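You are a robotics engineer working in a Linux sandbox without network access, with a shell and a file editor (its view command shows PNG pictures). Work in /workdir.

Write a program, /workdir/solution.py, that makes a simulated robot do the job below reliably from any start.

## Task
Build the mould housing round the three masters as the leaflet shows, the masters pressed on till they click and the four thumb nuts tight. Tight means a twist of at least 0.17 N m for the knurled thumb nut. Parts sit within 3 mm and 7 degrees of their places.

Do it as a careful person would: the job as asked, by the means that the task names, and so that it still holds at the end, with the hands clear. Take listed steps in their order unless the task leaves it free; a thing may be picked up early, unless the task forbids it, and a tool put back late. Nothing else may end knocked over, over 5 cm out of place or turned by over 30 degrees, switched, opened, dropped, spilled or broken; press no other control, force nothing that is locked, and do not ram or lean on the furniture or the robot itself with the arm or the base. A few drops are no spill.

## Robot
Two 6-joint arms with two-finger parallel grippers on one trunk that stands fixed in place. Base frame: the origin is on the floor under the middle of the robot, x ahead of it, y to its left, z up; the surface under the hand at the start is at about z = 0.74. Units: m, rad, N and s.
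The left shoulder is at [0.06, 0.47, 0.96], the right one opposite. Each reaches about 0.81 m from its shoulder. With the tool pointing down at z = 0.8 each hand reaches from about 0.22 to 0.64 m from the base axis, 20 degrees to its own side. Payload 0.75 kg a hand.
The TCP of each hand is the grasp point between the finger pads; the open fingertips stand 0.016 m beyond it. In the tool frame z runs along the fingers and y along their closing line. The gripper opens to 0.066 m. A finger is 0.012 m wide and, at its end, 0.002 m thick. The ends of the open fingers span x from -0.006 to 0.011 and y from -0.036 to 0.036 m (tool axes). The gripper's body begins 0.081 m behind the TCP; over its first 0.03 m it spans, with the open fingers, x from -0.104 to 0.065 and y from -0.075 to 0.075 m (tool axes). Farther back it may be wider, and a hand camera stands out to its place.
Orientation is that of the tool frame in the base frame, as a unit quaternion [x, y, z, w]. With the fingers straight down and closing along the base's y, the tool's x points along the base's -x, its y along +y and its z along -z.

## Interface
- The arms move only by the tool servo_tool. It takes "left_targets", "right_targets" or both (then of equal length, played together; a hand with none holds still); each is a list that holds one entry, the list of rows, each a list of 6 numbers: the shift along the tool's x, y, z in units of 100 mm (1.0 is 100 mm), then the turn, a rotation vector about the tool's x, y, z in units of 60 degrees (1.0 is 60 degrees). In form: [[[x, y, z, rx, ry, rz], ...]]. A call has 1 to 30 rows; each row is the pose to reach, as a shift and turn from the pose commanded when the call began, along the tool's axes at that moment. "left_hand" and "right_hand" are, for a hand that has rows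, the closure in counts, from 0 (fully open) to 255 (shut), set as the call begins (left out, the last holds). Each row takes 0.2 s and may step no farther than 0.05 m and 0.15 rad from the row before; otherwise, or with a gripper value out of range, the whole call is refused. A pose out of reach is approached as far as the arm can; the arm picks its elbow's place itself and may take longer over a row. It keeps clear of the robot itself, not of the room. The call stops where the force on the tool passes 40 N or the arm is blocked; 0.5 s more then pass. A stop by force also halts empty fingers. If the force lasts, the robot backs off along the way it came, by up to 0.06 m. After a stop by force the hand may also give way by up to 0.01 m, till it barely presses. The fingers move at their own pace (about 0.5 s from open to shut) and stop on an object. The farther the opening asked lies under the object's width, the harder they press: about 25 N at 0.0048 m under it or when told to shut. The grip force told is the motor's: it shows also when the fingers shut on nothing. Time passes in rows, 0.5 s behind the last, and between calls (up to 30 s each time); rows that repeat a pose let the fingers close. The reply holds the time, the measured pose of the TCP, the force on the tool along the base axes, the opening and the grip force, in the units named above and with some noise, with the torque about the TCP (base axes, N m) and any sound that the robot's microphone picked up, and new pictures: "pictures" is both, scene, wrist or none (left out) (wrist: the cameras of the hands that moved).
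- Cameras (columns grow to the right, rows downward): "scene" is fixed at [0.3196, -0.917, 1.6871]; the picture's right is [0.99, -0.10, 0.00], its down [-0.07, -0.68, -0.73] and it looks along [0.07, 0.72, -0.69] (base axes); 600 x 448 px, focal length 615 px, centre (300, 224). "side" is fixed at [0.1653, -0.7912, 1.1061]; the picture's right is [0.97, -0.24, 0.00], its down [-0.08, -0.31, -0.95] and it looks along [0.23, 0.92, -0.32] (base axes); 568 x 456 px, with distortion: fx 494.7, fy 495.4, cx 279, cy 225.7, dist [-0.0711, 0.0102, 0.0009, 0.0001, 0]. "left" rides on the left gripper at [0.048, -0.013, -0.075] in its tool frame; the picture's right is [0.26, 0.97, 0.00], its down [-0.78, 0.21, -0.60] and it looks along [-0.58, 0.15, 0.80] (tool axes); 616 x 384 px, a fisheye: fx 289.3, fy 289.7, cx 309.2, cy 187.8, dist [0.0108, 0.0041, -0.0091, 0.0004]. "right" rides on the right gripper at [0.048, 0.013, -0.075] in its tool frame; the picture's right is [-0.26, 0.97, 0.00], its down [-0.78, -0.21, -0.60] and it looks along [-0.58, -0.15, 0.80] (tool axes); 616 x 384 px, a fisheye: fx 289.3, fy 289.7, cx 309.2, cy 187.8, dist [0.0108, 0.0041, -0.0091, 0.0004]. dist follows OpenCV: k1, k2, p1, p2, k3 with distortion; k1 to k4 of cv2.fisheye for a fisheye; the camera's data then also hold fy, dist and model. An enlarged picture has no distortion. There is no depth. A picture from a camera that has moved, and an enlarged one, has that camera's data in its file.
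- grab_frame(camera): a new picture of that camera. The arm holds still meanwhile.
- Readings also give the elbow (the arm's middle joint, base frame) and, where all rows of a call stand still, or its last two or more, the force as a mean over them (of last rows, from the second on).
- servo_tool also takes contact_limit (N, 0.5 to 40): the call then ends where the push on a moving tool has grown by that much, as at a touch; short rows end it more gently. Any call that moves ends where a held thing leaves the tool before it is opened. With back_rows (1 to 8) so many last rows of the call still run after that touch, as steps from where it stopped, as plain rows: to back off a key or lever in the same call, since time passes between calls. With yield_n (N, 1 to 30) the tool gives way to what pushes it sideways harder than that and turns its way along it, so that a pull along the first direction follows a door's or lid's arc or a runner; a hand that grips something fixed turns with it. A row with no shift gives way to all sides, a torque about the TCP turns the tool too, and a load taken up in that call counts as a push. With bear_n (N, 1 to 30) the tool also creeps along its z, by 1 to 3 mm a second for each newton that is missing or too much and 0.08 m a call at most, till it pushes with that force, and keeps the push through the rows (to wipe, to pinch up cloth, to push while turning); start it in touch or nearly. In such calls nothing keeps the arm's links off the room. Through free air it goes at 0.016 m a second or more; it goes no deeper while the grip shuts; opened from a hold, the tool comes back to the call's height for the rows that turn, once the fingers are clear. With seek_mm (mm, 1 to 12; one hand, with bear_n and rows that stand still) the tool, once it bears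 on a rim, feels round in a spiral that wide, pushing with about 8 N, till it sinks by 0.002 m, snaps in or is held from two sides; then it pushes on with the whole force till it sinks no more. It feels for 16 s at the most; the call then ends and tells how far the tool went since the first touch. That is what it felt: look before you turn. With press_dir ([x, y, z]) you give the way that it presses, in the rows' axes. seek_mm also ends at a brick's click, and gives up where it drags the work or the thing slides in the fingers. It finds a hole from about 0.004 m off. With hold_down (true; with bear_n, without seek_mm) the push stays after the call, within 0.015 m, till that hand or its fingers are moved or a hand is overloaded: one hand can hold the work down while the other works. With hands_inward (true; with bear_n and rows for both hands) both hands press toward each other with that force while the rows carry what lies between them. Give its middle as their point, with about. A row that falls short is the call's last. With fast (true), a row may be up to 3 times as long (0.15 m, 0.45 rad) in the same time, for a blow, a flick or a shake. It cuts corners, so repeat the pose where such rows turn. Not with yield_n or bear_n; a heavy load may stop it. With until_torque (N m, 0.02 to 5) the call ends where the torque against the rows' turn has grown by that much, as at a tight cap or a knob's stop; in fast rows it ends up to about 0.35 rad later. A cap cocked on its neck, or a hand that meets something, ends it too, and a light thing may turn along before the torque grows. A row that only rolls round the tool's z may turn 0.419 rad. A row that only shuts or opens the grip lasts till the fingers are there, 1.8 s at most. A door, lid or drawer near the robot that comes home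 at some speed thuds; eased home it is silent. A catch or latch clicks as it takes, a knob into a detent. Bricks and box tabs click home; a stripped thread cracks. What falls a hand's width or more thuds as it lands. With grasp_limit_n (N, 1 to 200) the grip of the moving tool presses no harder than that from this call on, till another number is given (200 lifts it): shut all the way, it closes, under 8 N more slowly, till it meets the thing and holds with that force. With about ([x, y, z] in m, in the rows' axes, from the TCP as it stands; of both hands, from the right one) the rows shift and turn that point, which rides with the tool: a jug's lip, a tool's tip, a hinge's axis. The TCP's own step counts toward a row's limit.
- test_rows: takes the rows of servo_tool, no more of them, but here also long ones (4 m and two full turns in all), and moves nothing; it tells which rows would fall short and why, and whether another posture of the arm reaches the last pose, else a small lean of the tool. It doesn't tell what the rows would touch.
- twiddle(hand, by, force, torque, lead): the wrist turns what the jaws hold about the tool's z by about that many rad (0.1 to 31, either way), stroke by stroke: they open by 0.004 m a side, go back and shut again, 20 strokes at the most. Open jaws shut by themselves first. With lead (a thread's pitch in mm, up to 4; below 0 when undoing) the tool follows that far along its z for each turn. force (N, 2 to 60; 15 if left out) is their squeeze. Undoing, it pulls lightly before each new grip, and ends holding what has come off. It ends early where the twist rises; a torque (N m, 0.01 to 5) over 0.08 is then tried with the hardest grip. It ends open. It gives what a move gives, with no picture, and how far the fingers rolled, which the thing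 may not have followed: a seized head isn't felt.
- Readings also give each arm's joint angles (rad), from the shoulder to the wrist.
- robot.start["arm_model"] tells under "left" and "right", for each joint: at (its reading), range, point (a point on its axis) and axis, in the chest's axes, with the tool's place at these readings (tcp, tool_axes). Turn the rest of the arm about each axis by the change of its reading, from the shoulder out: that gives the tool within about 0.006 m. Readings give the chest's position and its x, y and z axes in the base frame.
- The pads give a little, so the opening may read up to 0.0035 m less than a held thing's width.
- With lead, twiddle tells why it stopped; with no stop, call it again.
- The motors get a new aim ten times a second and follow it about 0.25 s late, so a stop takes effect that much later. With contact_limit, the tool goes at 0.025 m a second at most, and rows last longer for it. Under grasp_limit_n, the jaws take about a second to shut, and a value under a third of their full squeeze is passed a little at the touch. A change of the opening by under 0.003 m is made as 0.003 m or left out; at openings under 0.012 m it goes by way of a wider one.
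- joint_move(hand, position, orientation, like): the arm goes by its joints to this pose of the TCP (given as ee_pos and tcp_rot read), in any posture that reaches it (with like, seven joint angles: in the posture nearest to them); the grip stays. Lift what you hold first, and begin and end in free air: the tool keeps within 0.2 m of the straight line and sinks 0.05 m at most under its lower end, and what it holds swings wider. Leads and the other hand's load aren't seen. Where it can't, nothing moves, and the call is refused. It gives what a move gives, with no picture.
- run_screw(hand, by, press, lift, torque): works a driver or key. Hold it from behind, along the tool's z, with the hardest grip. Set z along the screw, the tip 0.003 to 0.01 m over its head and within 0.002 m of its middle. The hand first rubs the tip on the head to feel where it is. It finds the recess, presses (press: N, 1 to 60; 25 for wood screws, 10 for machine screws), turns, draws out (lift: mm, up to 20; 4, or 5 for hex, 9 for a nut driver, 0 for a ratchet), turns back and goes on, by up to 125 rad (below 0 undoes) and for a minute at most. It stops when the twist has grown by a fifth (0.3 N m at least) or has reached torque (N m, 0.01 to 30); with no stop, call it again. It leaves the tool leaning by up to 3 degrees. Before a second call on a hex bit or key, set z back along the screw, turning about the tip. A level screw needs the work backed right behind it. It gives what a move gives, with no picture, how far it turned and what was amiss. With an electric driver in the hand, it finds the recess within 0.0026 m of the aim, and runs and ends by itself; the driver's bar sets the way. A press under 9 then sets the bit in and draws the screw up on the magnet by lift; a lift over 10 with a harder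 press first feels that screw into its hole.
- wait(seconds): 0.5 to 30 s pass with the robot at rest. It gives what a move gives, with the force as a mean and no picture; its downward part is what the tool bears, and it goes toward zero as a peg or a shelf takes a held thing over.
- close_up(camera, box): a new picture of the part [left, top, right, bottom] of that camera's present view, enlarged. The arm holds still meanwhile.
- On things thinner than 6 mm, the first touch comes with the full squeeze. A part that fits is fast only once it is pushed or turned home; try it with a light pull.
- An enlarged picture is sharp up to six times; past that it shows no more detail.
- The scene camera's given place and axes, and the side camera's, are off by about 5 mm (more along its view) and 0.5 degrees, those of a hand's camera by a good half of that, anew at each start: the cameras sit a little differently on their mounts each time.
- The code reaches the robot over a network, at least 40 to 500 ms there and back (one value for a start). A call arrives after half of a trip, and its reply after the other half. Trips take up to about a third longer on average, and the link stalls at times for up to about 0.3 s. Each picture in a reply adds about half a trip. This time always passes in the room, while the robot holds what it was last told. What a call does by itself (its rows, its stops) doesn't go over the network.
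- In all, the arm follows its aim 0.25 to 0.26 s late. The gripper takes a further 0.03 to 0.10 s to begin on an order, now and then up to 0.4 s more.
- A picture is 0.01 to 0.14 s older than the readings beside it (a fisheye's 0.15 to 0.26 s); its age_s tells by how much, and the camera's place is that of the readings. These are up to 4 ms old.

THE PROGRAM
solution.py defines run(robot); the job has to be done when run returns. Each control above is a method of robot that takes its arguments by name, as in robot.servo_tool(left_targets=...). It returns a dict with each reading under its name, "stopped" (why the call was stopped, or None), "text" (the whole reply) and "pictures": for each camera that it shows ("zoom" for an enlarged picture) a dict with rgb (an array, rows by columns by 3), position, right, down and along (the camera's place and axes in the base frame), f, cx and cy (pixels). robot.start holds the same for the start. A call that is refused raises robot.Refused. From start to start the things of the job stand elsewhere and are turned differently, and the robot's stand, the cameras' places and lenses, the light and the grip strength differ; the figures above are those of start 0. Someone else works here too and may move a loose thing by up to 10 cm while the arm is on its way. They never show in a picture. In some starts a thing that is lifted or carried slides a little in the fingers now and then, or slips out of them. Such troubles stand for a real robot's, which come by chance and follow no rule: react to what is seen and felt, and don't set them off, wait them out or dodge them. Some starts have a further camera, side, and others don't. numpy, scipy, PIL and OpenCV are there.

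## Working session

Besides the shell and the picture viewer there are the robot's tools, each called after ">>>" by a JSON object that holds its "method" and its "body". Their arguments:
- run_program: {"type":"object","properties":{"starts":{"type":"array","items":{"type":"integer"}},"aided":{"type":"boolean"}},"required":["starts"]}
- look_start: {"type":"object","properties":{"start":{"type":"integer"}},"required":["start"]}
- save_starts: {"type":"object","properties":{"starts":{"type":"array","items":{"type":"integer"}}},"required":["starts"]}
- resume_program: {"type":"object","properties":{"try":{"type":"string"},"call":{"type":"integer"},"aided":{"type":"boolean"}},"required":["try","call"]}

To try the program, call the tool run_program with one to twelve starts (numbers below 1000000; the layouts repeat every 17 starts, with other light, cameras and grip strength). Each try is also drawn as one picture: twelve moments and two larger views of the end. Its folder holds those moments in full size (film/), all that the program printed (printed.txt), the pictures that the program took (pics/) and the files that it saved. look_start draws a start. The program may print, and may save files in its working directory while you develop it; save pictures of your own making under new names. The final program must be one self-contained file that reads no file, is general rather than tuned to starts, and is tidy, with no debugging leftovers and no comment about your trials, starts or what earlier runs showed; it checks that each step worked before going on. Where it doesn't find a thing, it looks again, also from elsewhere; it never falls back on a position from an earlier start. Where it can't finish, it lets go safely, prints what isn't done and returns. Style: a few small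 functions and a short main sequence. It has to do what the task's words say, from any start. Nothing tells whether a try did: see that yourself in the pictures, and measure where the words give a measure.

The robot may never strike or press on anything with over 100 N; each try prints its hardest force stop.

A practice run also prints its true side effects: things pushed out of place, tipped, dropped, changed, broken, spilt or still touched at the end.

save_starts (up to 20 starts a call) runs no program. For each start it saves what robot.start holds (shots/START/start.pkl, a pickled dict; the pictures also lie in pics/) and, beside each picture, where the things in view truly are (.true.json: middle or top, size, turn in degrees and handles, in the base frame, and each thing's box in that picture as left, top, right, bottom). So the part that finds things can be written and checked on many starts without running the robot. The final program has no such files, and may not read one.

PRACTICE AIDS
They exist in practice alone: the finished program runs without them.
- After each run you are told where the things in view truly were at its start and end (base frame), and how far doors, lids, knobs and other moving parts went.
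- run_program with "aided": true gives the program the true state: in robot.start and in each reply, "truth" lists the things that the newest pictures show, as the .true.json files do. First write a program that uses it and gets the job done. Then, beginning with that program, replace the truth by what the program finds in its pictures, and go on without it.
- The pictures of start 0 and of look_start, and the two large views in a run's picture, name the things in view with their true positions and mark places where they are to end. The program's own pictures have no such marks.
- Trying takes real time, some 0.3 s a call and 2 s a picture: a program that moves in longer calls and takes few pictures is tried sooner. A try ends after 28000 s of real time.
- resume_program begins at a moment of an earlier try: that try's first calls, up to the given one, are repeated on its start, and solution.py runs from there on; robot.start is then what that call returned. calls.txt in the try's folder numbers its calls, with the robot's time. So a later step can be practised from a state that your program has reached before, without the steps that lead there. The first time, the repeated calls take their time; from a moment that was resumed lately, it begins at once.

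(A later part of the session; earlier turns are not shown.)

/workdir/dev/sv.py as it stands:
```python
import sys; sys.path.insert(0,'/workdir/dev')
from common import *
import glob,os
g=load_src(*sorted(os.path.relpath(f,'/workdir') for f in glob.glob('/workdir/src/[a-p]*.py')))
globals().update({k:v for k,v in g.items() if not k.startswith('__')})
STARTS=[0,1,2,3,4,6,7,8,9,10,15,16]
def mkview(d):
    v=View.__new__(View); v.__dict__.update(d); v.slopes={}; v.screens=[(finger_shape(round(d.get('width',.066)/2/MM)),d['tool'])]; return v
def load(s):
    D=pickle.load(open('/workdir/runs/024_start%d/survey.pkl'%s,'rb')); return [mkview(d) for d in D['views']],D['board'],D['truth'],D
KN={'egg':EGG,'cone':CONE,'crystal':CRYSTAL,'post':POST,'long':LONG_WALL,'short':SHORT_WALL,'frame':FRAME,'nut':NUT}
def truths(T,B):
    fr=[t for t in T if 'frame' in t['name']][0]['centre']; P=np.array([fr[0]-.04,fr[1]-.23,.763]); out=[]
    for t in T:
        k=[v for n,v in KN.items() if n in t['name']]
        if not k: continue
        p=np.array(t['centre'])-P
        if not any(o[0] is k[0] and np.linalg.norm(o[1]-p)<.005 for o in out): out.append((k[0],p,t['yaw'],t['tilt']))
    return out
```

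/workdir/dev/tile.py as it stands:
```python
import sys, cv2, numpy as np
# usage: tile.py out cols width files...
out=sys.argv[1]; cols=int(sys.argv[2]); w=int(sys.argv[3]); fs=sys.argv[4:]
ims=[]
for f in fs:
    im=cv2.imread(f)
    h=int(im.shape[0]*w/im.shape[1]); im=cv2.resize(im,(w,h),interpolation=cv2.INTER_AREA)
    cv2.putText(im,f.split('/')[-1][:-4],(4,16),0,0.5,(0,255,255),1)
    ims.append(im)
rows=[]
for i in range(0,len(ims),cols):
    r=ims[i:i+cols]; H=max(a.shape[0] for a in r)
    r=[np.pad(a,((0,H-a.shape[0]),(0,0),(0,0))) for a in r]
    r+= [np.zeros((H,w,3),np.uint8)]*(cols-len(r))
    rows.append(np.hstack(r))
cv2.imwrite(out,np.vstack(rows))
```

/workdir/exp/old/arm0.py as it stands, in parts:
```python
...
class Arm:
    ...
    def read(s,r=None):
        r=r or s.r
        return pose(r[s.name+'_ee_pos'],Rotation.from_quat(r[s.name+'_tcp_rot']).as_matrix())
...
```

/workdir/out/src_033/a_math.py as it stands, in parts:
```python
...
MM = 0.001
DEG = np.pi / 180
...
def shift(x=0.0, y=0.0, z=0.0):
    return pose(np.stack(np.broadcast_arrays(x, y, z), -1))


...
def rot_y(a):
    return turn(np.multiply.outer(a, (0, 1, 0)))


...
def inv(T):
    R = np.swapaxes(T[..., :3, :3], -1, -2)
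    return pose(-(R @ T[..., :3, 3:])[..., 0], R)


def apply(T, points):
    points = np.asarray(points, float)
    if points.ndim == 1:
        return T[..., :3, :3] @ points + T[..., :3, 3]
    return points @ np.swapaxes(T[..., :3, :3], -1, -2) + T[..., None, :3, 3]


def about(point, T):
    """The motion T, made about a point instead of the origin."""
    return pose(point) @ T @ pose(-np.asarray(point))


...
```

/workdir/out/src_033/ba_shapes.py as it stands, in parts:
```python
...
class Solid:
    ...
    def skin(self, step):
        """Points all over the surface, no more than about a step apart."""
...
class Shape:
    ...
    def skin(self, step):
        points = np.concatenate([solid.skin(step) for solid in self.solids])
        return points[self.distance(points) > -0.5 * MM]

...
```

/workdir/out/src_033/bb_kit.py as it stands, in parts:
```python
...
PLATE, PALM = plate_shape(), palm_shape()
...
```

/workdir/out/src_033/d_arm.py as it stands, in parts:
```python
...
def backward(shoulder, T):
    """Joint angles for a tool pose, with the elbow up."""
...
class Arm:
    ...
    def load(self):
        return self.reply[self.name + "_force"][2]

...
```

```bash
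cd /workdir/runs/033_start81; grep -n "=== slot 2" log.txt; sed -n '/=== slot 2/,$p' log.txt | cut -c1-220 | head -60; awk -F'[][]' '$2>=325 && $2<=372' steps.txt | cut -c1-160; sed -n '345,400p' calls.txt | cut -c1-250
```

```text
69:[327 443] === slot 2 cone
[327 443] === slot 2 cone
[327 443]  plan cone [-102.   23.   -3.  109.   30.] skew 12 cost 11.1 left angle 75 w 24 cpu 43
[329 449]    28 cone  fit [-101.7   22.2   -4.5  107.7   30.1] sup 0.82 121 change [ 1.4 -0.7 -0.   0.1 -1.3  0.3]
[342 461]    29 cone held fit [-100.    22.4   20.2  128.3   35.5] sup 0.33 102 change [10.1 -0.   3.6  0.  19.   0. ]
[342 461]    rest left lean 12 [331.7  32.8 760.1]
[345 470]    30 cone held fit [-137.1   -2.9   26.1   89.2 -163.4] sup 0.83 102 change [ -6.1   0.6  -8.4  -1.3 -19.9  -0.4]
[360 484] TROUBLE put_down:1763 < carry:2116 < seat:2127 < fill:2145 < persist:2194 the cone does not get down to the board
[370 504] TROUBLE travel:1078 < park:1083 < free_hands:2181 < persist:2191 the left arm was stopped on its way
[373 510] TROUBLE travel:1078 < park:1083 < free_hands:2181 < persist:2191 the left arm was stopped on its way
[376 515] TROUBLE travel:1078 < park:1083 < free_hands:2181 < persist:2191 the left arm was stopped on its way
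[379 520] TROUBLE travel:1078 < park:1083 < free_hands:2181 < persist:2191 the left arm was stopped on its way
[382 525] TROUBLE travel:1078 < park:1083 < free_hands:2181 < persist:2191 the left arm was stopped on its way
[385 530] TROUBLE travel:1078 < park:1083 < free_hands:2181 < persist:2191 the left arm was stopped on its way
[385 530] GAVE UP too many mishaps
[325] l dz 4.5 h 15.9 miss [-0.6  0.3] rot [ 0.2  0.4 -0. ] load -4.1 w 35.3
[331] l dz -6.0 h 12.8 miss [0.9 0.8] rot [-0.1  0.1 -0. ] load 3.0 w 35.3
[332] l dz -6.0 h 7.6 miss [0.3 0.7] rot [-0.   0.3  0. ] load 3.8 w 35.3
[333] l dz -1.6 h 6.1 miss [0.5 0.5] rot [-0.   0.3  0. ] load 3.0 w 35.3
[334] l dz -3.0 h 2.9 miss [0.3 0.7] rot [-0.   0.3  0. ] load 3.3 w 35.3
[335] l dz -2.9 h -0.2 miss [-0.5 -0.1] rot [-0.   0.3 -0.1] load 3.2 w 35.3
[338] l dz 8.0 h -0.4 miss [-0.9  0.5] rot [ 0.1  0.5 -0.1] load -1.6 w 23.8
[339] l dz 8.0 h 2.4 miss [-2.9  2. ] rot [ 0.7  1.1 -0.4] load -4.6 w 23.8
[340] l dz 4.5 h 8.1 miss [-0.9  0.9] rot [ 0.4  0.5 -0.3] load -4.8 w 23.8
[347] l dz -3.0 h 12.9 miss [4.8 0.1] rot [-1.1  2.5  0.8] load 3.6 w 22.4
[348] l dz -3.0 h 12.6 miss [4.8 0.3] rot [-0.9  2.5  0.8] load 3.7 w 22.4
[349] l dz -3.0 h 12.4 miss [4.8 0.4] rot [-0.9  2.5  0.8] load 4.2 w 22.4
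[350] l dz -3.0 h 12.2 miss [5.  0.6] rot [-0.9  2.5  0.8] load 3.6 w 22.4
[351] l dz -3.0 h 12.0 miss [5.2 0.9] rot [-0.8  2.5  0.9] load 3.4 w 22.4
[352] l dz -3.0 h 11.9 miss [5.2 1. ] rot [-0.8  2.5  0.9] load 3.9 w 22.4
[353] l dz -3.0 h 11.7 miss [5.2 1.1] rot [-0.8  2.5  0.9] load 3.1 w 22.4
[354] l dz -3.0 h 11.6 miss [5.2 1.2] rot [-0.8  2.5  0.9] load 3.5 w 22.4
[355] l dz -3.0 h 11.6 miss [5.2 1.3] rot [-0.8  2.5  0.9] load 3.6 w 22.4
[356] l dz -3.0 h 11.5 miss [5.1 1.4] rot [-0.8  2.5  0.9] load 4.0 w 22.4
[357] l dz -3.0 h 11.4 miss [5.1 1.5] rot [-0.8  2.5  0.9] load 3.8 w 22.4
[358] l dz -3.0 h 11.3 miss [5.1 1.6] rot [-0.8  2.5  0.9] load 2.6 w 22.4
[359] l dz -3.0 h 11.1 miss [5.1 1.7] rot [-0.8  2.5  0.9] load 3.0 w 22.4
[360] l dz 20.0 h 13.2 miss [4.4 8.3] rot [0.8 2.9 1.4] load -7.0 w 22.4
[361] l dz 4.5 h 6.4 miss [-5.3 -4. ] rot [-0.1  0.1 -0.7] load -4.7 w 22.4
[362] l dz 4.5 h 10.1 miss [-4.9 -1.5] rot [ 0.5 -0.  -0.5] load -5.2 w 22.4
[363] l dz 4.5 h 15.0 miss [-3.  1.] rot [ 1.2 -0.7 -0.1] load -3.5 w 22.4
[364] l dz 4.5 h 21.7 miss [-1.4 -1.9] rot [ 0.5 -1.1 -0.4] load -3.9 w 22.4
[365] l dz 4.5 h 27.4 miss [-0.8 -2.7] rot [ 0.2 -1.4 -0.3] load -4.6 w 22.2
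345 470.0 s close_up
346 471.8 s servo_tool
347 472.7 s servo_tool
348 473.6 s servo_tool
349 474.4 s servo_tool
350 475.3 s servo_tool
351 476.2 s servo_tool
352 477.0 s servo_tool
353 477.9 s servo_tool
354 478.8 s servo_tool
355 479.6 s servo_tool
356 480.5 s servo_tool
357 481.4 s servo_tool
358 482.2 s servo_tool
359 483.1 s servo_tool
360 484.0 s servo_tool
361 484.8 s servo_tool
362 485.7 s servo_tool
363 486.6 s servo_tool
364 487.4 s servo_tool
365 488.3 s servo_tool
366 492.9 s servo_tool
367 497.1 s servo_tool
368 498.0 s servo_tool
369 500.5 s servo_tool
370 504.2 s servo_tool
371 505.7 s servo_tool
372 507.9 s servo_tool
373 509.9 s servo_tool
374 510.9 s servo_tool
375 513.2 s servo_tool
376 515.1 s servo_tool
377 516.0 s servo_tool
378 518.3 s servo_tool
379 520.2 s servo_tool
380 521.0 s servo_tool
381 523.3 s servo_tool
382 525.2 s servo_tool
383 526.1 s servo_tool
384 528.4 s servo_tool
385 530.3 s servo_tool
386 531.1 s servo_tool
387 533.4 s servo_tool
388 535.3 s servo_tool
```

```bash
cd /workdir/runs; grep -h STOP 033_start*/log.txt | cut -c1-420; ls 033_start82 | grep -v '^[so][0-9]' | head -50
```

```text
[1312 1713]    STOP servo_tool stopped in row 17 (right hand): the held thing left the tool; the commanded pose is now the measured one ['stopped in row 17 (right hand): the held thing left the tool; the commanded pose is now the measured one']
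[504 700]    STOP servo_tool stopped in row 1 (right hand): the held thing left the tool; the commanded pose is now the measured one ['stopped in row 1 (right hand): the held thing left the tool; the commanded pose is now the measured one']
[1360 2205]    STOP servo_tool stopped in row 1 (left hand): the force on the tool passed its limit at 40 N (the readings are from after the stop); the commanded pose is now the measured one ['stops so far: 1, the hardest at 40 N', 'stopped in row 1 (left hand): the force on the tool passed its limit at 40 N (the readings are from after the stop); the commanded pose is now the measured one']
[485 627]    STOP servo_tool stopped in row 6 (left hand): the held thing left the tool; the commanded pose is now the measured one ['stopped in row 6 (left hand): the held thing left the tool; the commanded pose is now the measured one']
[702 906]    STOP servo_tool stopped in row 6 (right hand): the held thing left the tool; the commanded pose is now the measured one ['stopped in row 6 (right hand): the held thing left the tool; the commanded pose is now the measured one']
[1049 1403]    STOP servo_tool stopped in row 1 (right hand): the force on the tool passed its limit at 40 N (the readings are from after the stop); the commanded pose is now the measured one ['stops so far: 1, the hardest at 40 N', 'stopped in row 1 (right hand): the force on the tool passed its limit at 40 N (the readings are from after the stop); the commanded pose is now the measured one']
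[1455 2107]    STOP servo_tool stopped in row 4 (right hand): the held thing left the tool; the commanded pose is now the measured one ['stops so far: 1, the hardest at 40 N', 'stopped in row 4 (right hand): the held thing left the tool; the commanded pose is now the measured one']
[1572 2317]    STOP servo_tool stopped in row 5 (left hand): the held thing left the tool; the commanded pose is now the measured one ['stops so far: 1, the hardest at 40 N', 'stopped in row 5 (left hand): the held thing left the tool; the commanded pose is now the measured one']
[909 1243]    STOP servo_tool stopped in row 3 (left hand): the force on the tool passed its limit at 147 N (the readings are from after the stop); the commanded pose is now the measured one ['stops so far: 1, the hardest at 147 N', 'stopped in row 3 (left hand): the force on the tool passed its limit at 147 N (the readings are from after the stop); the commanded pose is now the measured one']
[1307 1490]    STOP servo_tool stopped in row 1 (left hand): the force on the tool passed its limit at 43 N (the readings are from after the stop); the commanded pose is now the measured one ['stops so far: 1, the hardest at 43 N', 'stopped in row 1 (left hand): the force on the tool passed its limit at 43 N (the readings are from after the stop); the commanded pose is now the measured one']
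calls.txt
film
film.png
log.txt
pics
printed.txt
solution.py
state0.pkl
state1.pkl
state10.pkl
state11.pkl
state12.pkl
state13.pkl
state14.pkl
state15.pkl
state16.pkl
state2.pkl
state3.pkl
state4.pkl
state5.pkl
state6.pkl
state7.pkl
state8.pkl
state9.pkl
steps.txt
survey1128.pkl
survey77.pkl
survey948.pkl
```

```bash
cd /workdir/runs/033_start81; ls film pics | head -40; cat printed.txt | tail; python3 /workdir/dev/tile.py /workdir/out/t.jpg 2 700 film/$(ls film | tail -2 | head -1) film/$(ls film | tail -1) s030.jpg s029.jpg
```

```text
film:
00_0s.png
01_26s.png
02_52s.png
03_76s.png
04_109s.png
05_160s.png
06_191s.png
07_243s.png
08_304s.png
09_376s.png
10_439s.png
11_535s.png

pics:
000_left.json
000_left.png
000_right.json
000_right.png
000_scene.json
000_scene.png
000_side.json
000_side.png
005_left.json
005_left.png
008_zoom.json
008_zoom.png
010_zoom.json
010_zoom.png
013_zoom.json
013_zoom.png
015_zoom.json
015_zoom.png
018_zoom.json
018_zoom.png
020_zoom.json
020_zoom.png
023_zoom.json
023_zoom.png
025_zoom.json
Mishap: the cone does not get down to the board
Mishap: the left arm was stopped on its way
Mishap: the left arm was stopped on its way
Mishap: the left arm was stopped on its way
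Mishap: the left arm was stopped on its way
Mishap: the left arm was stopped on its way
Mishap: the left arm was stopped on its way
GAVE UP at 2
calls 388 time 535 cpu 44
```

View /workdir/out/t.jpg

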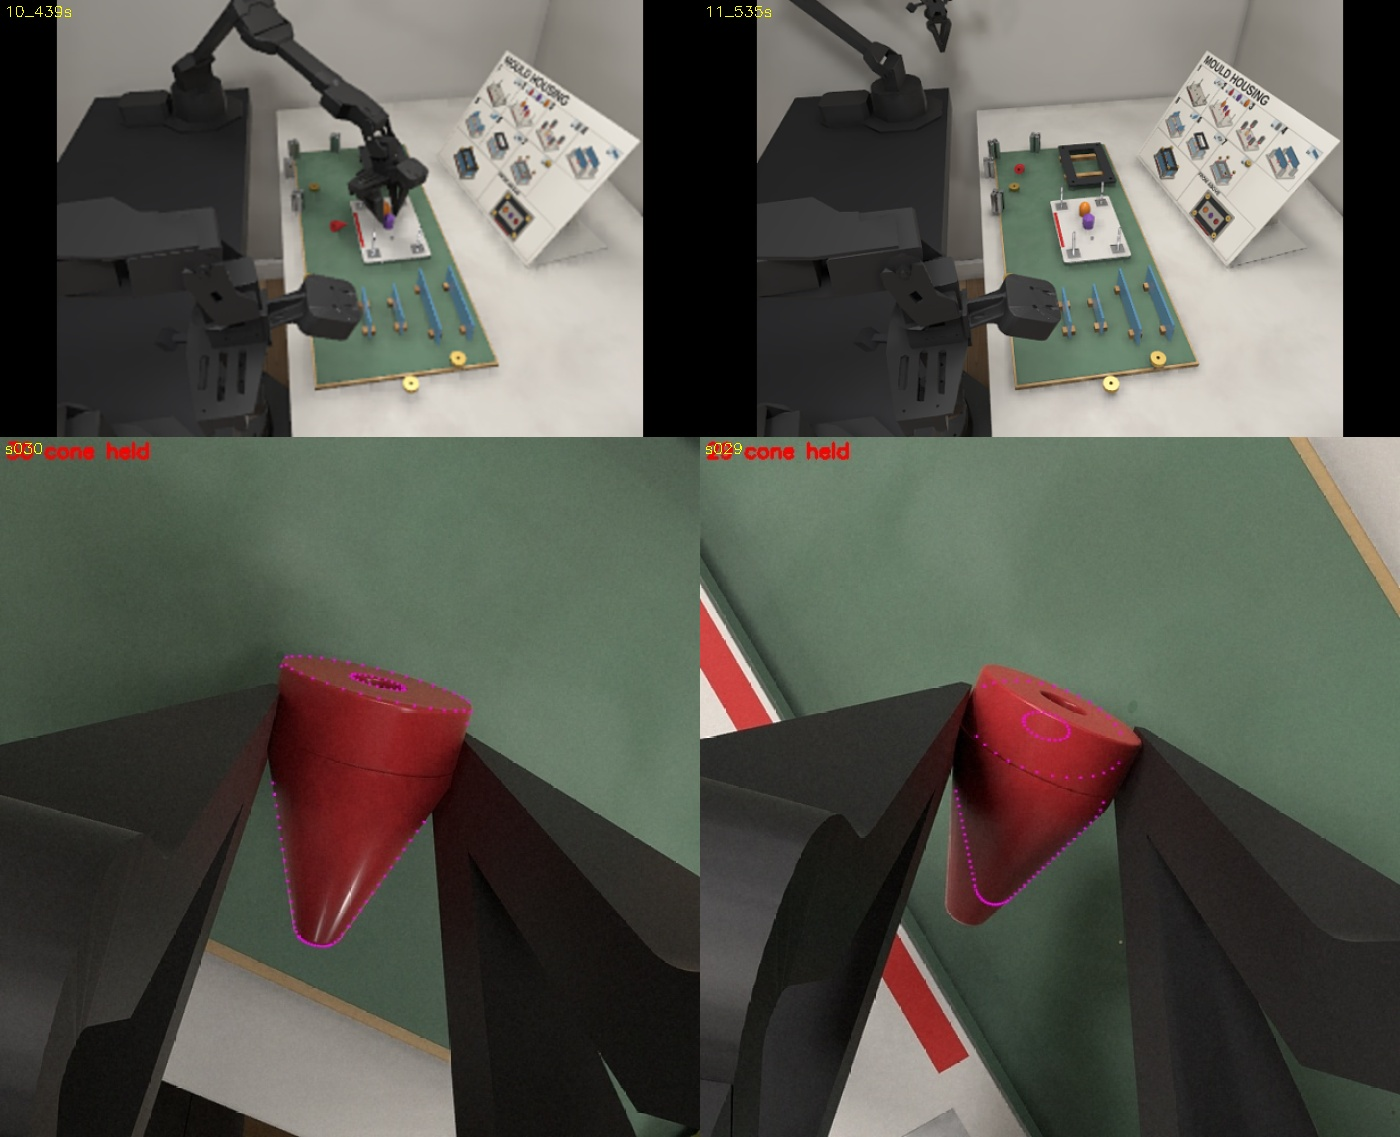

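```bash
cd /workdir; cat dev/o.py | head -60; cat > /tmp/a.py <<'E'
exec(open('/workdir/dev/o.py').read())
import pickle
np.set_printoptions(precision=3,suppress=True,linewidth=200)
o=pickle.load(open('runs/033_start81/o030.pkl','rb'))
S=pickle.load(open('runs/033_start81/state2.pkl','rb'))
err=S['arms'][0][0]; sh=np.array([.06,.47,.96])
print('err',err)
print(backward(sh+err[6:],o['tool'])-err[:6], o['tool'])
hold=inv(o['tool'])@o['T']
print(hold)
E
python3 /tmp/a.py; python3 - <<'E'
import pickle
s=pickle.load(open('/workdir/shots/0/start.pkl','rb'))
for j in s['arm_model']['left'].items(): print(j)
E
```

```text
exec(open('/workdir/dev/sv.py').read())
def obs(run,n):
    o=pickle.load(open('/workdir/runs/%s/o%03d.pkl'%(run,n),'rb')); o['v']=mkview(dict(o['view'],tool=o['tool'],width=o['width'])); o['k']=[k for k in KIT if k.name==o['kind']][0]; return o
def bench_for(B,P=None):
    b=Bench.__new__(Bench); b.board=B; b.plate=B if P is None else P; b.things=[]; b.arms=[]; b.blind=False; return b
def survey(f):
    D=pickle.load(open('/workdir/runs/'+f,'rb')); b=bench_for(D['board'],D['plate']); S=Survey(b); S.add([mkview(d) for d in D['views']]); return b,S,D
def rel(B,T):
    R=inv(B)@T; return np.r_[R[:3,3]*1000,np.arccos(np.clip(R[2,2],-1,1))/DEG,np.arctan2(*(R[1::-1,2] if abs(R[2,2])<.9 else R[1::-1,0]))/DEG]
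err [-0.008  0.004 -0.003  0.003 -0.046  0.029 -0.    -0.001  0.   ]
[-1.068  0.721  1.358  0.249  1.071  1.654] [[ 0.944  0.254  0.211  0.342]
 [ 0.248 -0.967  0.057  0.036]
 [ 0.218 -0.002 -0.976  0.804]
 [ 0.     0.     0.     1.   ]]
[[-0.232  0.022 -0.973 -0.006]
 [-0.003  1.     0.023  0.001]
 [ 0.973  0.008 -0.231  0.014]
 [ 0.     0.     0.     1.   ]]
('at', [1.07285, 0.43441, 0.0, 0.89588, 0.0014, 1.83347, 1.06727])
('range', [[-3.05433, 3.05433], [-1.81514, 1.22173], [0.0, 0.0], [0.03491, 3.10669], [-3.05433, 3.05433], [-1.8326, 2.19911], [-3.05433, 3.05433]])
('point', [[0.06, 0.47, -0.0481], [0.06, 0.47, 0.0], [0.06, 0.47, 0.0], [0.1461, 0.3116, 0.2471], [0.2389, 0.1409, 0.2947], [0.2852, 0.0556, 0.3185], [0.284, 0.0576, 0.2138]])
('axis', [[0.0, 0.0, -1.0], [0.8786, 0.4776, 0.0], [0.0, 0.0, 0.0], [0.8786, 0.4776, 0.0], [-0.4638, 0.8533, -0.2382], [0.8787, 0.4773, -0.0013], [0.0117, -0.0189, 0.9998]])
('slides', [False, False, False, False, False, False, False])
('tcp', [0.283, 0.0594, 0.1188])
('tool_axes', [[-0.9999, 0.0051, 0.011], [0.0053, 0.9998, 0.0188], [-0.0109, 0.0189, -0.9998]])
```

```bash
cd /workdir; grep -n "PALM" -A6 src/bb_kit.py | head -30; cat >> /tmp/a.py <<'E'
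T=o['tool']
for dz,dx,ry in((0,0,0),(-.008,.005,2.5),(-.02,0,0)):
    U=about(T[:3,3],rot_y(ry*DEG))@T; U=shift(dx,0,dz)@U
    P=apply(U,PALM.skin(3*MM))
    d=np.hypot(np.maximum(P[:,0]-.183,0),np.maximum(P[:,2]-.846,0)); k=d.argmin(); print(d.min(),P[k])
E
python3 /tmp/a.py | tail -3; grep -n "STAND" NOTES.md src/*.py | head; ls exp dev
```

```text
91:PLATE, PALM = plate_shape(), palm_shape()
92-COLLAR = Shape([mark(ring(circle(6.7, 24), 10.5), step=MM)], [lathe([(6.7, 6.5), (6.7, 10.5)], 12)])
93-OVERTURN = shift(z=4 * MM) @ rot_y(np.pi)
94-
95-
96-def grasps(width, points, angles, spin=0, roll=0, risk=0):
97-    """Tool poses that pinch a part at these points across its y (turned by spin and roll), leaned by these angles."""
0.040540529883868026 [0.208 0.024 0.878]
0.04390444476317431 [0.209 0.023 0.881]
0.024189275530926167 [0.198 0.022 0.865]
src/f_scene.py:10:STAND_FRONT, STAND_TOP = 0.183, 0.846
src/f_scene.py:55:        stand = board[0, 0] * x + board[0, 1] * y + board[0, 3] < STAND_FRONT
src/f_scene.py:56:        self.heights[stand] = np.maximum(self.heights[stand], STAND_TOP - board[2, 3])
src/h_plan.py:151:            clear = apply(poses.reshape(-1, 4, 4), PALM.corners)[..., 2].min(1).reshape(slack.shape) > STAND_TOP + 15 * MM
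dev:
an1.py
ba.py
cal0.py
cal1.py
common.py
dyn1.py
dyn2.py
dyn3.py
dyn4.py
dyn5.py
ed.py
fing0.py
fing1.py
hand0.py
ins.py
kin0.py
lag.py
lag2.py
leaf.py
lg.sh
mk_layouts.py
montage.py
mosaic.py
nuts.py
o.py
parts0.py
parts1.py
plate0.py
plate1.py
plot.py
rate.py
show9.py
show_sv.py
stiff.py
strokes.py
sv.py
t_cal.py
t_cal2.py
t_cal3.py
t_cal4.py
t_egg.py
t_fake.py
t_find.py
t_flat.py
t_hold.py
t_maps.py
t_mos.py
t_plan.py
t_seq.py
t_slab.py
t_slab2.py
t_sup.py
t_w.py
tile.py
truths.py
walls.py

exp:
lib.py
old
p1.py
p2.py
```

```bash
cd /workdir/runs; grep -B8 -A4 "^\[1360 " 033_start76/log.txt | cut -c1-200 | head -24; awk -F'[][]' '$2>=1350 && $2<=1362' 033_start76/steps.txt | cut -c1-170; echo; grep -B8 -A4 "^\[1049 " 033_start77/log.txt | cut -c1-200| head -24;  awk -F'[][]' '$2>=1036 && $2<=1052' 033_start77/steps.txt | cut -c1-170; echo; grep -h TROUBLE 033_start*/log.txt | sed 's/.*persist:[0-9]* //' | sort | uniq -c | sort -rn; for s in 033_start*; do echo $s $(grep -c TROUBLE $s/log.txt) $(tail -1 $s/printed.txt); done
```

```text
[1333 2161]    nut [-145, 177, 0, 90, 14]
[1333 2161]  plan nut [-145.  177.    0.   90.   14.]  cost 3.7 left angle 40 w 25 cpu 80
[1336 2172]    148 nut  fit [-146.7  177.    -0.1   89.4   14.4] sup 0.54 88 change [ 0.4  0.2 -1.2 -0.6 -0.6  0.1]
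[1350 2189]    149 nut held fit [-142.6  177.8   38.6   90.    14.6] sup 0.63 60 change [ 0.6  0.2  1.2  0.6 -1.2 -0. ]
[1350 2189]    seat left lean 41 [-45.   75.   62.1]
[1352 2194]    150 nut held fit [ -74.4   71.    82.     1.7 -178.3] sup 0.39 59 change [-0.3 -0.  -0.4  0.3  1.9 -0. ]
[1353 2194]    151 byframe [   1.9    3.1   47.9    0.2 -178.4] sup 0.84 119
[1353 2194]    152 plate [ 1.2  2.6 -0.   0.   1.7] sup 0.84 115
[1360 2205]    STOP servo_tool stopped in row 1 (left hand): the force on the tool passed its limit at 40 N (the readings are from after the stop); the commanded pose is now the measured one ['stops s
[1360 2205] TROUBLE command:1554 < step:1563 < step:2280 < line_up:1605 < insert:1826 < carry:2112 < seat:2127 < fill:2145 < persist:2194 the left arm was stopped
[1398 2287]    153 byframe [   2.2    2.2   47.8    0.2 -178.4] sup 0.70 900
[1398 2287]    154 plate [ 1.5  1.7 -0.   0.   1.6] sup 0.84 592
[1398 2287] STOCK 12 views; missing [] cpu 88
[1398 2287]    nut [-46, 75, 62, 1, 3]
[1355] l dz -2.0 h 9.9 miss [ 0.6 -0.1] rot [0.1 0.2 0.1] load 1.4 w 22.3
[1356] l dz -2.0 h 8.0 miss [ 0.6 -0.2] rot [0.1 0.2 0.1] load 1.9 w 22.3
[1357] l dz -2.0 h 7.4 miss [ 1.2 -1.3] rot [-0.2  0.1  0.1] load 3.0 w 22.3
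[1358] l dz -2.0 h 5.8 miss [ 1.3 -2. ] rot [-0.4  0.1 -0. ] load 1.5 w 22.3
[1359] l dz -1.6 h 4.4 miss [ 1.6 -1.9] rot [-0.2  0.1 -0.2] load 1.8 w 22.3

[1026 1370] === slot 12 nut
[1026 1370]  plan nut [-114. -385.  -17.    0.  102.]  cost 1.6 right angle 15 w 25 cpu 94
[1029 1379]    87 nut  fit [-114.7 -385.2  -16.7    1.   102.1] sup 0.67 72 change [ 0.1  0.4 -0.2  0.6 -0.7  0. ]
[1039 1389]    88 nut held fit [-115.4 -384.9   18.9    1.    27.2] sup 0.66 59 change [-1.1 -0.   1.1  0.1 -0.8  0. ]
[1039 1389]    seat right lean 16 [ 45.  -75.   62.1]
[1042 1396]    89 nut held fit [  34.7  -84.8   81.8    1.  -120. ] sup 0.70 59 change [-0.1  0.1  1.2 -0.3 -0.8  0. ]
[1043 1396]    90 byframe [  -0.4    0.5   48.     0.2 -180. ] sup 0.84 106
[1043 1396]    91 plate [-0.   0.1 -0.   0.   0.1] sup 0.88 102
[1049 1403]    STOP servo_tool stopped in row 1 (right hand): the force on the tool passed its limit at 40 N (the readings are from after the stop); the commanded pose is now the measured one ['stops 
[1049 1403] TROUBLE command:1554 < step:1563 < step:2280 < sink:1591 < insert:1825 < carry:2112 < seat:2127 < fill:2145 < persist:2194 the right arm was stopped
[1086 1470]    92 byframe [   0.8    1.7   48.     0.2 -179.3] sup 0.65 1269
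[1086 1470]    93 plate [ 1.   1.2 -0.   0.   0.3] sup 0.68 1330
[1086 1470] STOCK 12 views; missing [] cpu 102
[1086 1470]    nut [-153, 157, -6, 0, -1]; nut [-24, -350, -14, 34, -72]; nut [-198, -174, -16, 0, 0]; nut [46, -74, 62, 1, -3]
[1036] r dz 8.0 h 1.1 miss [-2.3 -1.2] rot [-0.5  0.6  0. ] load -3.7 w 22.4
[1037] r dz 4.5 h 5.5 miss [-0.7 -0.1] rot [-0.1  0.1  0.2] load -4.8 w 22.4
[1045] r dz -2.0 h 7.9 miss [ 0.6 -1.4] rot [-0.4  0.1 -0.1] load 0.0 w 22.4
[1046] r dz -2.0 h 8.4 miss [1.1 1.5] rot [ 0.3  0.2 -0.3] load 1.7 w 22.4
[1047] r dz -2.0 h 6.7 miss [1.6 1.9] rot [ 0.3 -0.1 -0.1] load 1.1 w 22.4
[1048] r dz -2.0 h 5.5 miss [1.2 1.7] rot [ 0.3 -0.1 -0. ] load 2.1 w 22.4

      8 no way is found to take the nut to its place
      7 the right hand cannot turn the nut
      7 the left arm was stopped on its way
      4 the nut is not seen in its place
      3 the right arm was stopped on its way
      3 the right arm was stopped
      3 the nut is not where it was
      2 the long wall has turned in the fingers
      2 the left arm was stopped
      1 the right arm was stopped at the nut
      1 the nut is not seen on its stud
      1 the nut is not seen in the hand
      1 the nut does not go in
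      1 the cone does not get down to the board
      1 the cone does not click
      1 no way is found to take the long wall to its place
033_start69 0 calls 1308 time 2063 cpu 66
033_start70 1 calls 1541 time 2116 cpu 88
033_start71 9 calls 1652 time 2316 cpu 164
033_start72 0 calls 1319 time 1932 cpu 75
033_start74 2 calls 1518 time 2263 cpu 83
033_start75 1 calls 1389 time 1821 cpu 72
033_start76 2 calls 1469 time 2446 cpu 90
033_start77 7 calls 1721 time 2570 cpu 138
033_start78 7 calls 1219 time 1527 cpu 124
033_start81 7 calls 388 time 535 cpu 44
033_start82 2 calls 1547 time 2364 cpu 110
033_start84 8 calls 2417 time 3236 cpu 161
```

```bash
cd /workdir/runs; sed -n '/=== slot 15/,$p' 033_start71/log.txt | cut -c1-230 | head -60; python3 /workdir/dev/tile.py /workdir/out/t.jpg 2 800 033_start71/film/$(ls 033_start71/film | tail -1) 033_start78/film/$(ls 033_start78/film | tail -1)
```

```text
[1465 1955] === slot 15 nut
[1465 1955]  plan nut [ 94. -35.  -5.   0.   0.]  cost inf left angle 0 w 25 cpu 118
[1465 1955] TROUBLE carry:2117 < seat:2127 < fill:2145 < persist:2194 no way is found to take the nut to its place
[1502 2025]    149 byframe [  1.3  -0.7  47.9   0.3 178.5] sup 0.64 863
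[1502 2025]    150 plate [ 1.7 -0.9 -0.1  0.  -1.2] sup 0.72 829
[1502 2025] STOCK 12 views; missing [] cpu 124
[1502 2025]    nut [94, -35, -6, 0, 0]
[1502 2025]  plan nut [ 94. -35.  -6.   0.  -0.]  cost inf left angle 0 w 25 cpu 125
[1502 2025] TROUBLE carry:2117 < seat:2127 < fill:2145 < persist:2194 no way is found to take the nut to its place
[1532 2083]    151 byframe [  1.3  -0.7  47.9   0.3 178.6] sup 0.63 901
[1532 2083]    152 plate [ 1.6 -0.9 -0.1  0.  -1. ] sup 0.75 717
[1532 2083] STOCK 12 views; missing [] cpu 131
[1532 2083]    nut [94, -34, -6, 0, 2]
[1532 2083]  plan nut [ 94. -34.  -6.   0.   2.]  cost inf left angle 0 w 25 cpu 133
[1532 2083] TROUBLE carry:2117 < seat:2127 < fill:2145 < persist:2194 no way is found to take the nut to its place
[1562 2141]    153 byframe [  1.4  -1.4  47.9   0.3 178.6] sup 0.62 1012
[1562 2141]    154 plate [ 1.6 -1.2 -0.1  0.  -1.2] sup 0.74 840
[1562 2141] STOCK 12 views; missing [] cpu 139
[1562 2141]    nut [94, -34, -6, 0, -1]
[1562 2141]  plan nut [ 94. -34.  -6.   0.  -1.]  cost inf left angle 0 w 25 cpu 141
[1562 2141] TROUBLE carry:2117 < seat:2127 < fill:2145 < persist:2194 no way is found to take the nut to its place
[1592 2199]    155 byframe [  1.4  -1.4  47.9   0.3 178.6] sup 0.65 1038
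[1592 2199]    156 plate [ 1.6 -1.3 -0.1  0.  -1.1] sup 0.75 842
[1592 2199] STOCK 12 views; missing [] cpu 146
[1592 2199]    nut [94, -35, -6, 0, 2]
[1592 2199]  plan nut [ 94. -35.  -6.   0.   2.]  cost inf left angle 0 w 25 cpu 148
[1592 2199] TROUBLE carry:2117 < seat:2127 < fill:2145 < persist:2194 no way is found to take the nut to its place
[1622 2257]    157 byframe [  1.4  -1.   47.9   0.3 178.6] sup 0.64 904
[1622 2257]    158 plate [ 1.8 -1.  -0.1  0.  -1.2] sup 0.75 715
[1622 2257] STOCK 12 views; missing [] cpu 154
[1622 2257]    nut [94, -34, -6, 0, 3]
[1622 2257]  plan nut [ 94. -34.  -6.   0.   3.]  cost inf left angle 0 w 25 cpu 156
[1622 2257] TROUBLE carry:2117 < seat:2127 < fill:2145 < persist:2194 no way is found to take the nut to its place
[1652 2316]    159 byframe [  1.3  -1.5  47.8   0.3 178.6] sup 0.63 1014
[1652 2316]    160 plate [ 1.5 -1.3 -0.1  0.  -1.2] sup 0.74 843
[1652 2316] STOCK 12 views; missing [] cpu 162
[1652 2316]    nut [94, -34, -6, 0, 2]
[1652 2316]  plan nut [ 94. -34.  -6.   0.   2.]  cost inf left angle 0 w 25 cpu 164
[1652 2316] TROUBLE carry:2117 < seat:2127 < fill:2145 < persist:2194 no way is found to take the nut to its place
[1652 2316] GAVE UP too many mishaps
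```

View /workdir/out/t.jpg

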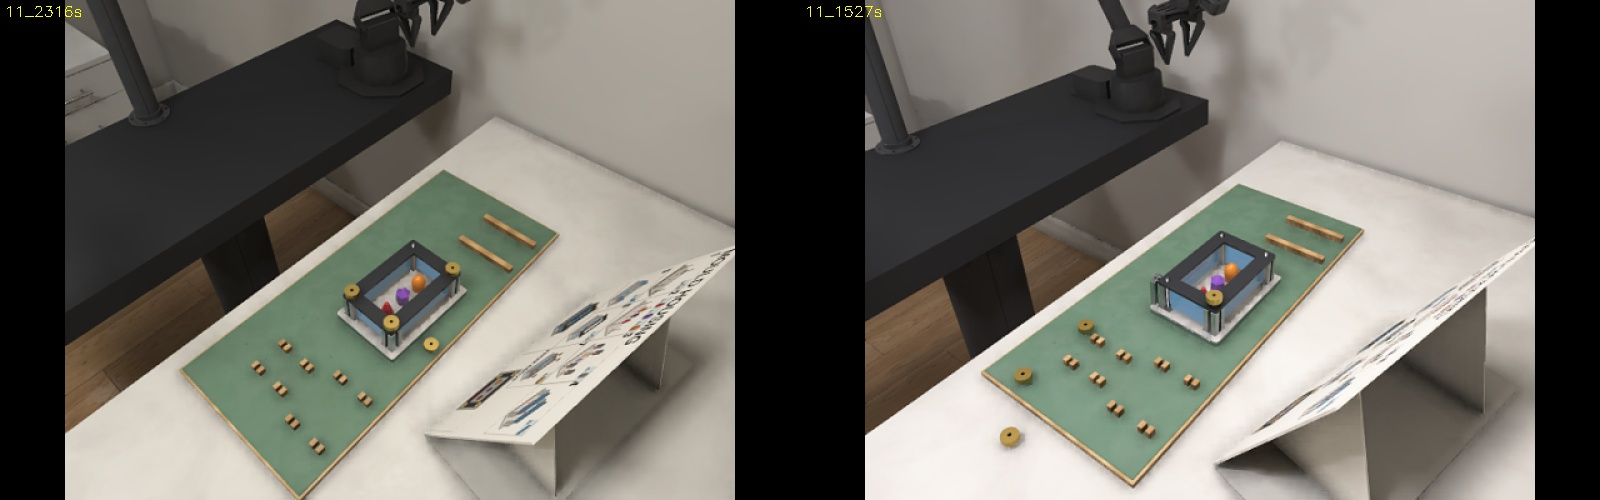

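```bash
cd /workdir/runs; sed -n '/=== slot 12/,/=== slot 15/p' 033_start71/log.txt | cut -c1-190 | grep -v "byframe\| plate " | head -70
```

```text
[886 1012] === slot 12 nut
[886 1012]  plan nut [-126. -329.   -5.    0.  151.]  cost 2.1 right angle 30 w 25 cpu 78
[889 1020]    76 nut  fit [-127.7 -328.1   -5.4    0.9  149.8] sup 0.74 88 change [ 1.4  0.   0.1 -0.7 -0.6 -0.8]
[901 1031]    77 nut held fit [-126.4 -327.7   29.9    0.2  -60.7] sup 0.85 60 change [ 0.5 -0.2 -0.8 -0.4 -0.8 -0. ]
[901 1031]    seat right lean 29 [ 45.  -75.   62.1]
[903 1035]    78 nut held fit [ 41.6 -74.   85.5   0.2  45.2] sup 0.79 60 change [ 0.1 -0.1 -0.1 -0.1 -0.1 -0. ]
[911 1042]     gate h 2.4 stray 0.19 load 1.2 w 22.9
[957 1077]     end h 2.9 stray 0.35 load 0.2 w 22.3
[964 1082]    83 nut  fit [ 43.9 -77.4  62.    0.   45. ] sup 0.06 88 change [-0.1 -0.6 -0.1  0.   0.   0. ]
[964 1082] TROUBLE seat:2137 < fill:2145 < persist:2194 the nut is not seen in its place
[997 1141] STOCK 12 views; missing [] cpu 88
[997 1141]    nut [-62, -321, -5, 0, 1]; nut [-174, -209, -5, 0, 6]; nut [103, -123, -6, 0, 1]; nut [94, -35, -5, 0, 3]
[997 1141]  plan nut [-174. -209.   -5.    0.    6.]  cost 2.1 right angle 30 w 25 cpu 90
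[999 1154]    86 nut  fit [-173.9 -209.9   -4.5    0.3    6. ] sup 0.71 69 change [-0.4 -0.5  1.  -0.2  0.2  0. ]
[1011 1165]    87 nut held fit [-173.8 -209.2   27.7    0.7  -54.2] sup 0.68 56 change [-0.1 -0.  -0.5  0.1 -0.8  0. ]
[1011 1165]    seat right lean 31 [ 45.  -75.   62.1]
[1013 1168]    88 nut held fit [  28.4  -97.1   85.2    1.7 -119.7] sup 0.65 55 change [-0.1  0.1  1.  -0.3  1.7 -0. ]
[1028 1180]     gate h 1.1 stray 0.84 load 2.4 w 23.8
[1034 1185]     end h 1.4 stray 0.61 load 1.1 w 23.8
[1042 1190]    93 nut  fit [  44.2  -77.3   64.     0.  -120.1] sup 0.46 67 change [ 0.2  0.3  1.9 -0.  -0.   0. ]
[1048 1206]     hold h 3.7 stray 3.39 load 15.9 w 0.0
[1050 1206]    96 nut  fit [ 43.2 -77.4  62.9   0.4  -0.1] sup 0.72 89 change [-0.9 -0.5 -1.1 -0.1  0.4 -0. ]
[1056 1212]    97 nut  fit [ 43.4 -78.4  62.8   0.4  -0.1] sup 0.70 97 change [ 0.1 -1.1 -0.1  0.1  0.   0. ]
[1065 1238]    98 nut  fit [ 43.2 -77.8  61.7   0.6  -0.1] sup 0.70 98 change [-0.2  0.6 -0.3  0.   0.2  0. ]
[1074 1263]    99 nut  fit [ 43.1 -77.6  60.9   0.7  -0.1] sup 0.71 97 change [-0.1  0.2  0.   0.1  0.1  0. ]
[1083 1289]    100 nut  fit [ 43.4 -77.1  60.1   0.7  -0.1] sup 0.70 98 change [ 0.3  0.5 -0.1  0.1  0.   0. ]
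[1092 1314]    101 nut  fit [ 43.7 -76.7  59.4   0.8  -0.1] sup 0.70 98 change [ 0.3  0.4  0.   0.1 -0.  -0. ]
[1101 1340]    102 nut  fit [ 43.6 -76.9  58.4   0.8  -0.1] sup 0.69 93 change [-0.1 -0.2 -0.2  0.   0.1  0. ]
[1112 1367]    103 nut  fit [ 43.9 -75.8  58.4   0.8  -0.1] sup 0.69 98 change [ 0.3  1.1  0.8  0.1 -0.   0. ]
[1131 1395]    TIGHT idle 0.130: -4 0 -7 9 17 12 24 15 18 18 0 14 22 15 19 12 12 3 -5 16 26 turned 2224 right span 85 lean 35
[1134 1398]    104 nut  fit [ 43.5 -76.6  58.1   0.9  -0.1] sup 0.64 89 change [-0.4 -0.8 -0.1  0.   0.1  0. ]
[1136 1401] === slot 13 nut
[1136 1401]  plan nut [ -62. -321.   -5.    0.    1.]  cost 5.9 right angle 15 w 25 cpu 98
[1139 1417]    105 nut  fit [ -62.7 -320.1   -5.1    0.4    0.3] sup 0.68 88 change [-1.   1.2  0.4  0.3  0.3 -0.9]
[1152 1428]    106 nut held fit [ -61.7 -320.5   28.9    0.3  -60.1] sup 0.79 63 change [ 0.7 -0.2 -1.5  0.2 -0.1 -0. ]
[1152 1428]    rest right lean 15 [375.9 -29.4 755. ]
[1155 1434]    107 nut held fit [-143.7  -65.    12.7    0.3   75. ] sup 0.74 63 change [-0.4  0.1  0.5  0.2 -0.   0. ]
[1168 1445]    108 nut  fit [-144.4  -65.6   -4.     0.3   74.2] sup 0.71 88 change [-0.7 -0.3  1.5  0.1 -0.3 -0.6]
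[1168 1445]  plan nut [-144.  -66.   -4.    0.   74.]  cost 1.5 left angle 15 w 25 cpu 99
[1172 1457]    109 nut  fit [-143.7  -65.7   -3.4    1.3   74.3] sup 0.70 69 change [ 0.1 -0.6  0.7  0.6 -0.7  0. ]
[1189 1472]    110 nut held fit [-144.6  -65.2   33.4    0.8  149.5] sup 0.63 57 change [ 0.7  0.2 -2.2  0.2  0.3 -0. ]
[1189 1472]    seat left lean 14 [45.  75.  62.1]
[1191 1474]    111 nut held fit [ 30.1  77.   82.4   0.2 164.7] sup 0.70 57 change [-0.1 -0.1  0.6  0.1 -0.   0. ]
[1199 1481]     gate h 2.4 stray 0.34 load 0.5 w 22.6
[1208 1488]     end h -0.2 stray 0.75 load 1.3 w 22.3
[1217 1494]    116 nut  fit [ 46.9  75.6  63.4   0.  164.5] sup 0.67 72 change [-0.2 -0.1  1.3  0.   0.  -0. ]
[1224 1511]     hold h 3.4 stray 3.83 load 14.5 w 0.0
[1226 1511]    119 nut  fit [46.  76.1 63.1  0.2 -0.4] sup 0.70 88 change [-1.   0.2 -0.3  0.   0.2  0. ]
[1232 1517]    120 nut  fit [46.1 75.2 62.3  0.1 -0.4] sup 0.70 97 change [ 0.1 -0.9 -0.7 -0.  -0.  -0. ]
[1239 1542]    121 nut  fit [46.2 74.6 61.5  0.2 -0.4] sup 0.71 98 change [ 0.1 -0.6  0.  -0.   0.1 -0. ]
[1246 1568]    122 nut  fit [46.  74.1 60.6  0.3 -0.4] sup 0.71 98 change [-0.2 -0.5 -0.1 -0.1  0.  -0. ]
[1253 1593]    123 nut  fit [46.5 73.7 59.7  0.3 -0.4] sup 0.68 98 change [ 0.5 -0.3 -0.1 -0.  -0.  -0. ]
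[1262 1620]    124 nut  fit [46.7 73.2 58.8  0.3 -0.4] sup 0.71 98 change [ 0.2 -0.6 -0.1 -0.1  0.  -0. ]
[1270 1646]    125 nut  fit [47.4 72.6 58.2  0.3 -0.4] sup 0.68 91 change [ 0.7 -0.5  0.2 -0.  -0.  -0. ]
[1288 1678]    TIGHT idle 0.150: -1 -10 0 1 1 9 10 5 5 10 11 18 25 19 24 turned 2240 left span 125 lean 35
[1291 1681]    126 nut  fit [48.4 74.2 58.5  0.4 -0.4] sup 0.66 88 change [ 1.   1.6  0.9 -0.1 -0.  -0. ]
[1293 1684] === slot 14 nut
[1293 1684]  plan nut [ 103. -123.   -6.    0.    1.]  cost 2.5 right angle 30 w 25 cpu 103
[1296 1692]    127 nut  fit [ 101.6 -125.1   -4.3    0.6    1.2] sup 0.36 64 change [-1.1 -2.   1.2 -0.6  0.2 -0. ]
[1310 1704]    128 nut held fit [ 102.3 -124.4   30.9    0.2 -133.5] sup 0.44 55 change [-1.3  0.3  1.1 -0.4  0.2 -0. ]
[1310 1704]    seat right lean 30 [-45.  -75.   62.1]
[1312 1713]    STOP servo_tool stopped in row 17 (right hand): the held thing left the tool; the commanded pose is now the measured one ['stopped in row 17 (right hand): the held thing left 
[1312 1713] TROUBLE travel:1078 < bring:1737 < insert:1818 < carry:2112 < seat:2127 < fill:2145 < persist:2194 the right arm was stopped on its way
[1347 1773] STOCK 12 views; missing [] cpu 111
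[1347 1773]    nut [94, -35, -5, 0, 0]; nut [-23, -179, 0, 90, 180]
[1347 1773]  plan nut [ -23. -179.    0.   90.  180.]  cost 4.4 right angle 40 w 25 cpu 113
[1349 1786]    131 nut  fit [ -25.4 -179.3   -0.    89.9 -176.6] sup 0.59 86 change [ 0.3  0.5  2.2 -3.9 -0.1  0. ]
[1364 1798]    132 nut held fit [ -23.5 -179.    34.    89.8 -176.6] sup 0.67 61 change [ 1.6  0.1 -1.8  0.4 -0.5  0. ]
[1364 1798]    seat right lean 40 [-45.  -75.   62.1]
[1367 1804]    133 nut held fit [ -55.4 -105.6   85.1    0.8  -91. ] sup 0.70 60 change [ 0.2  0.2  1.2  0.4  0.7 -0. ]
```

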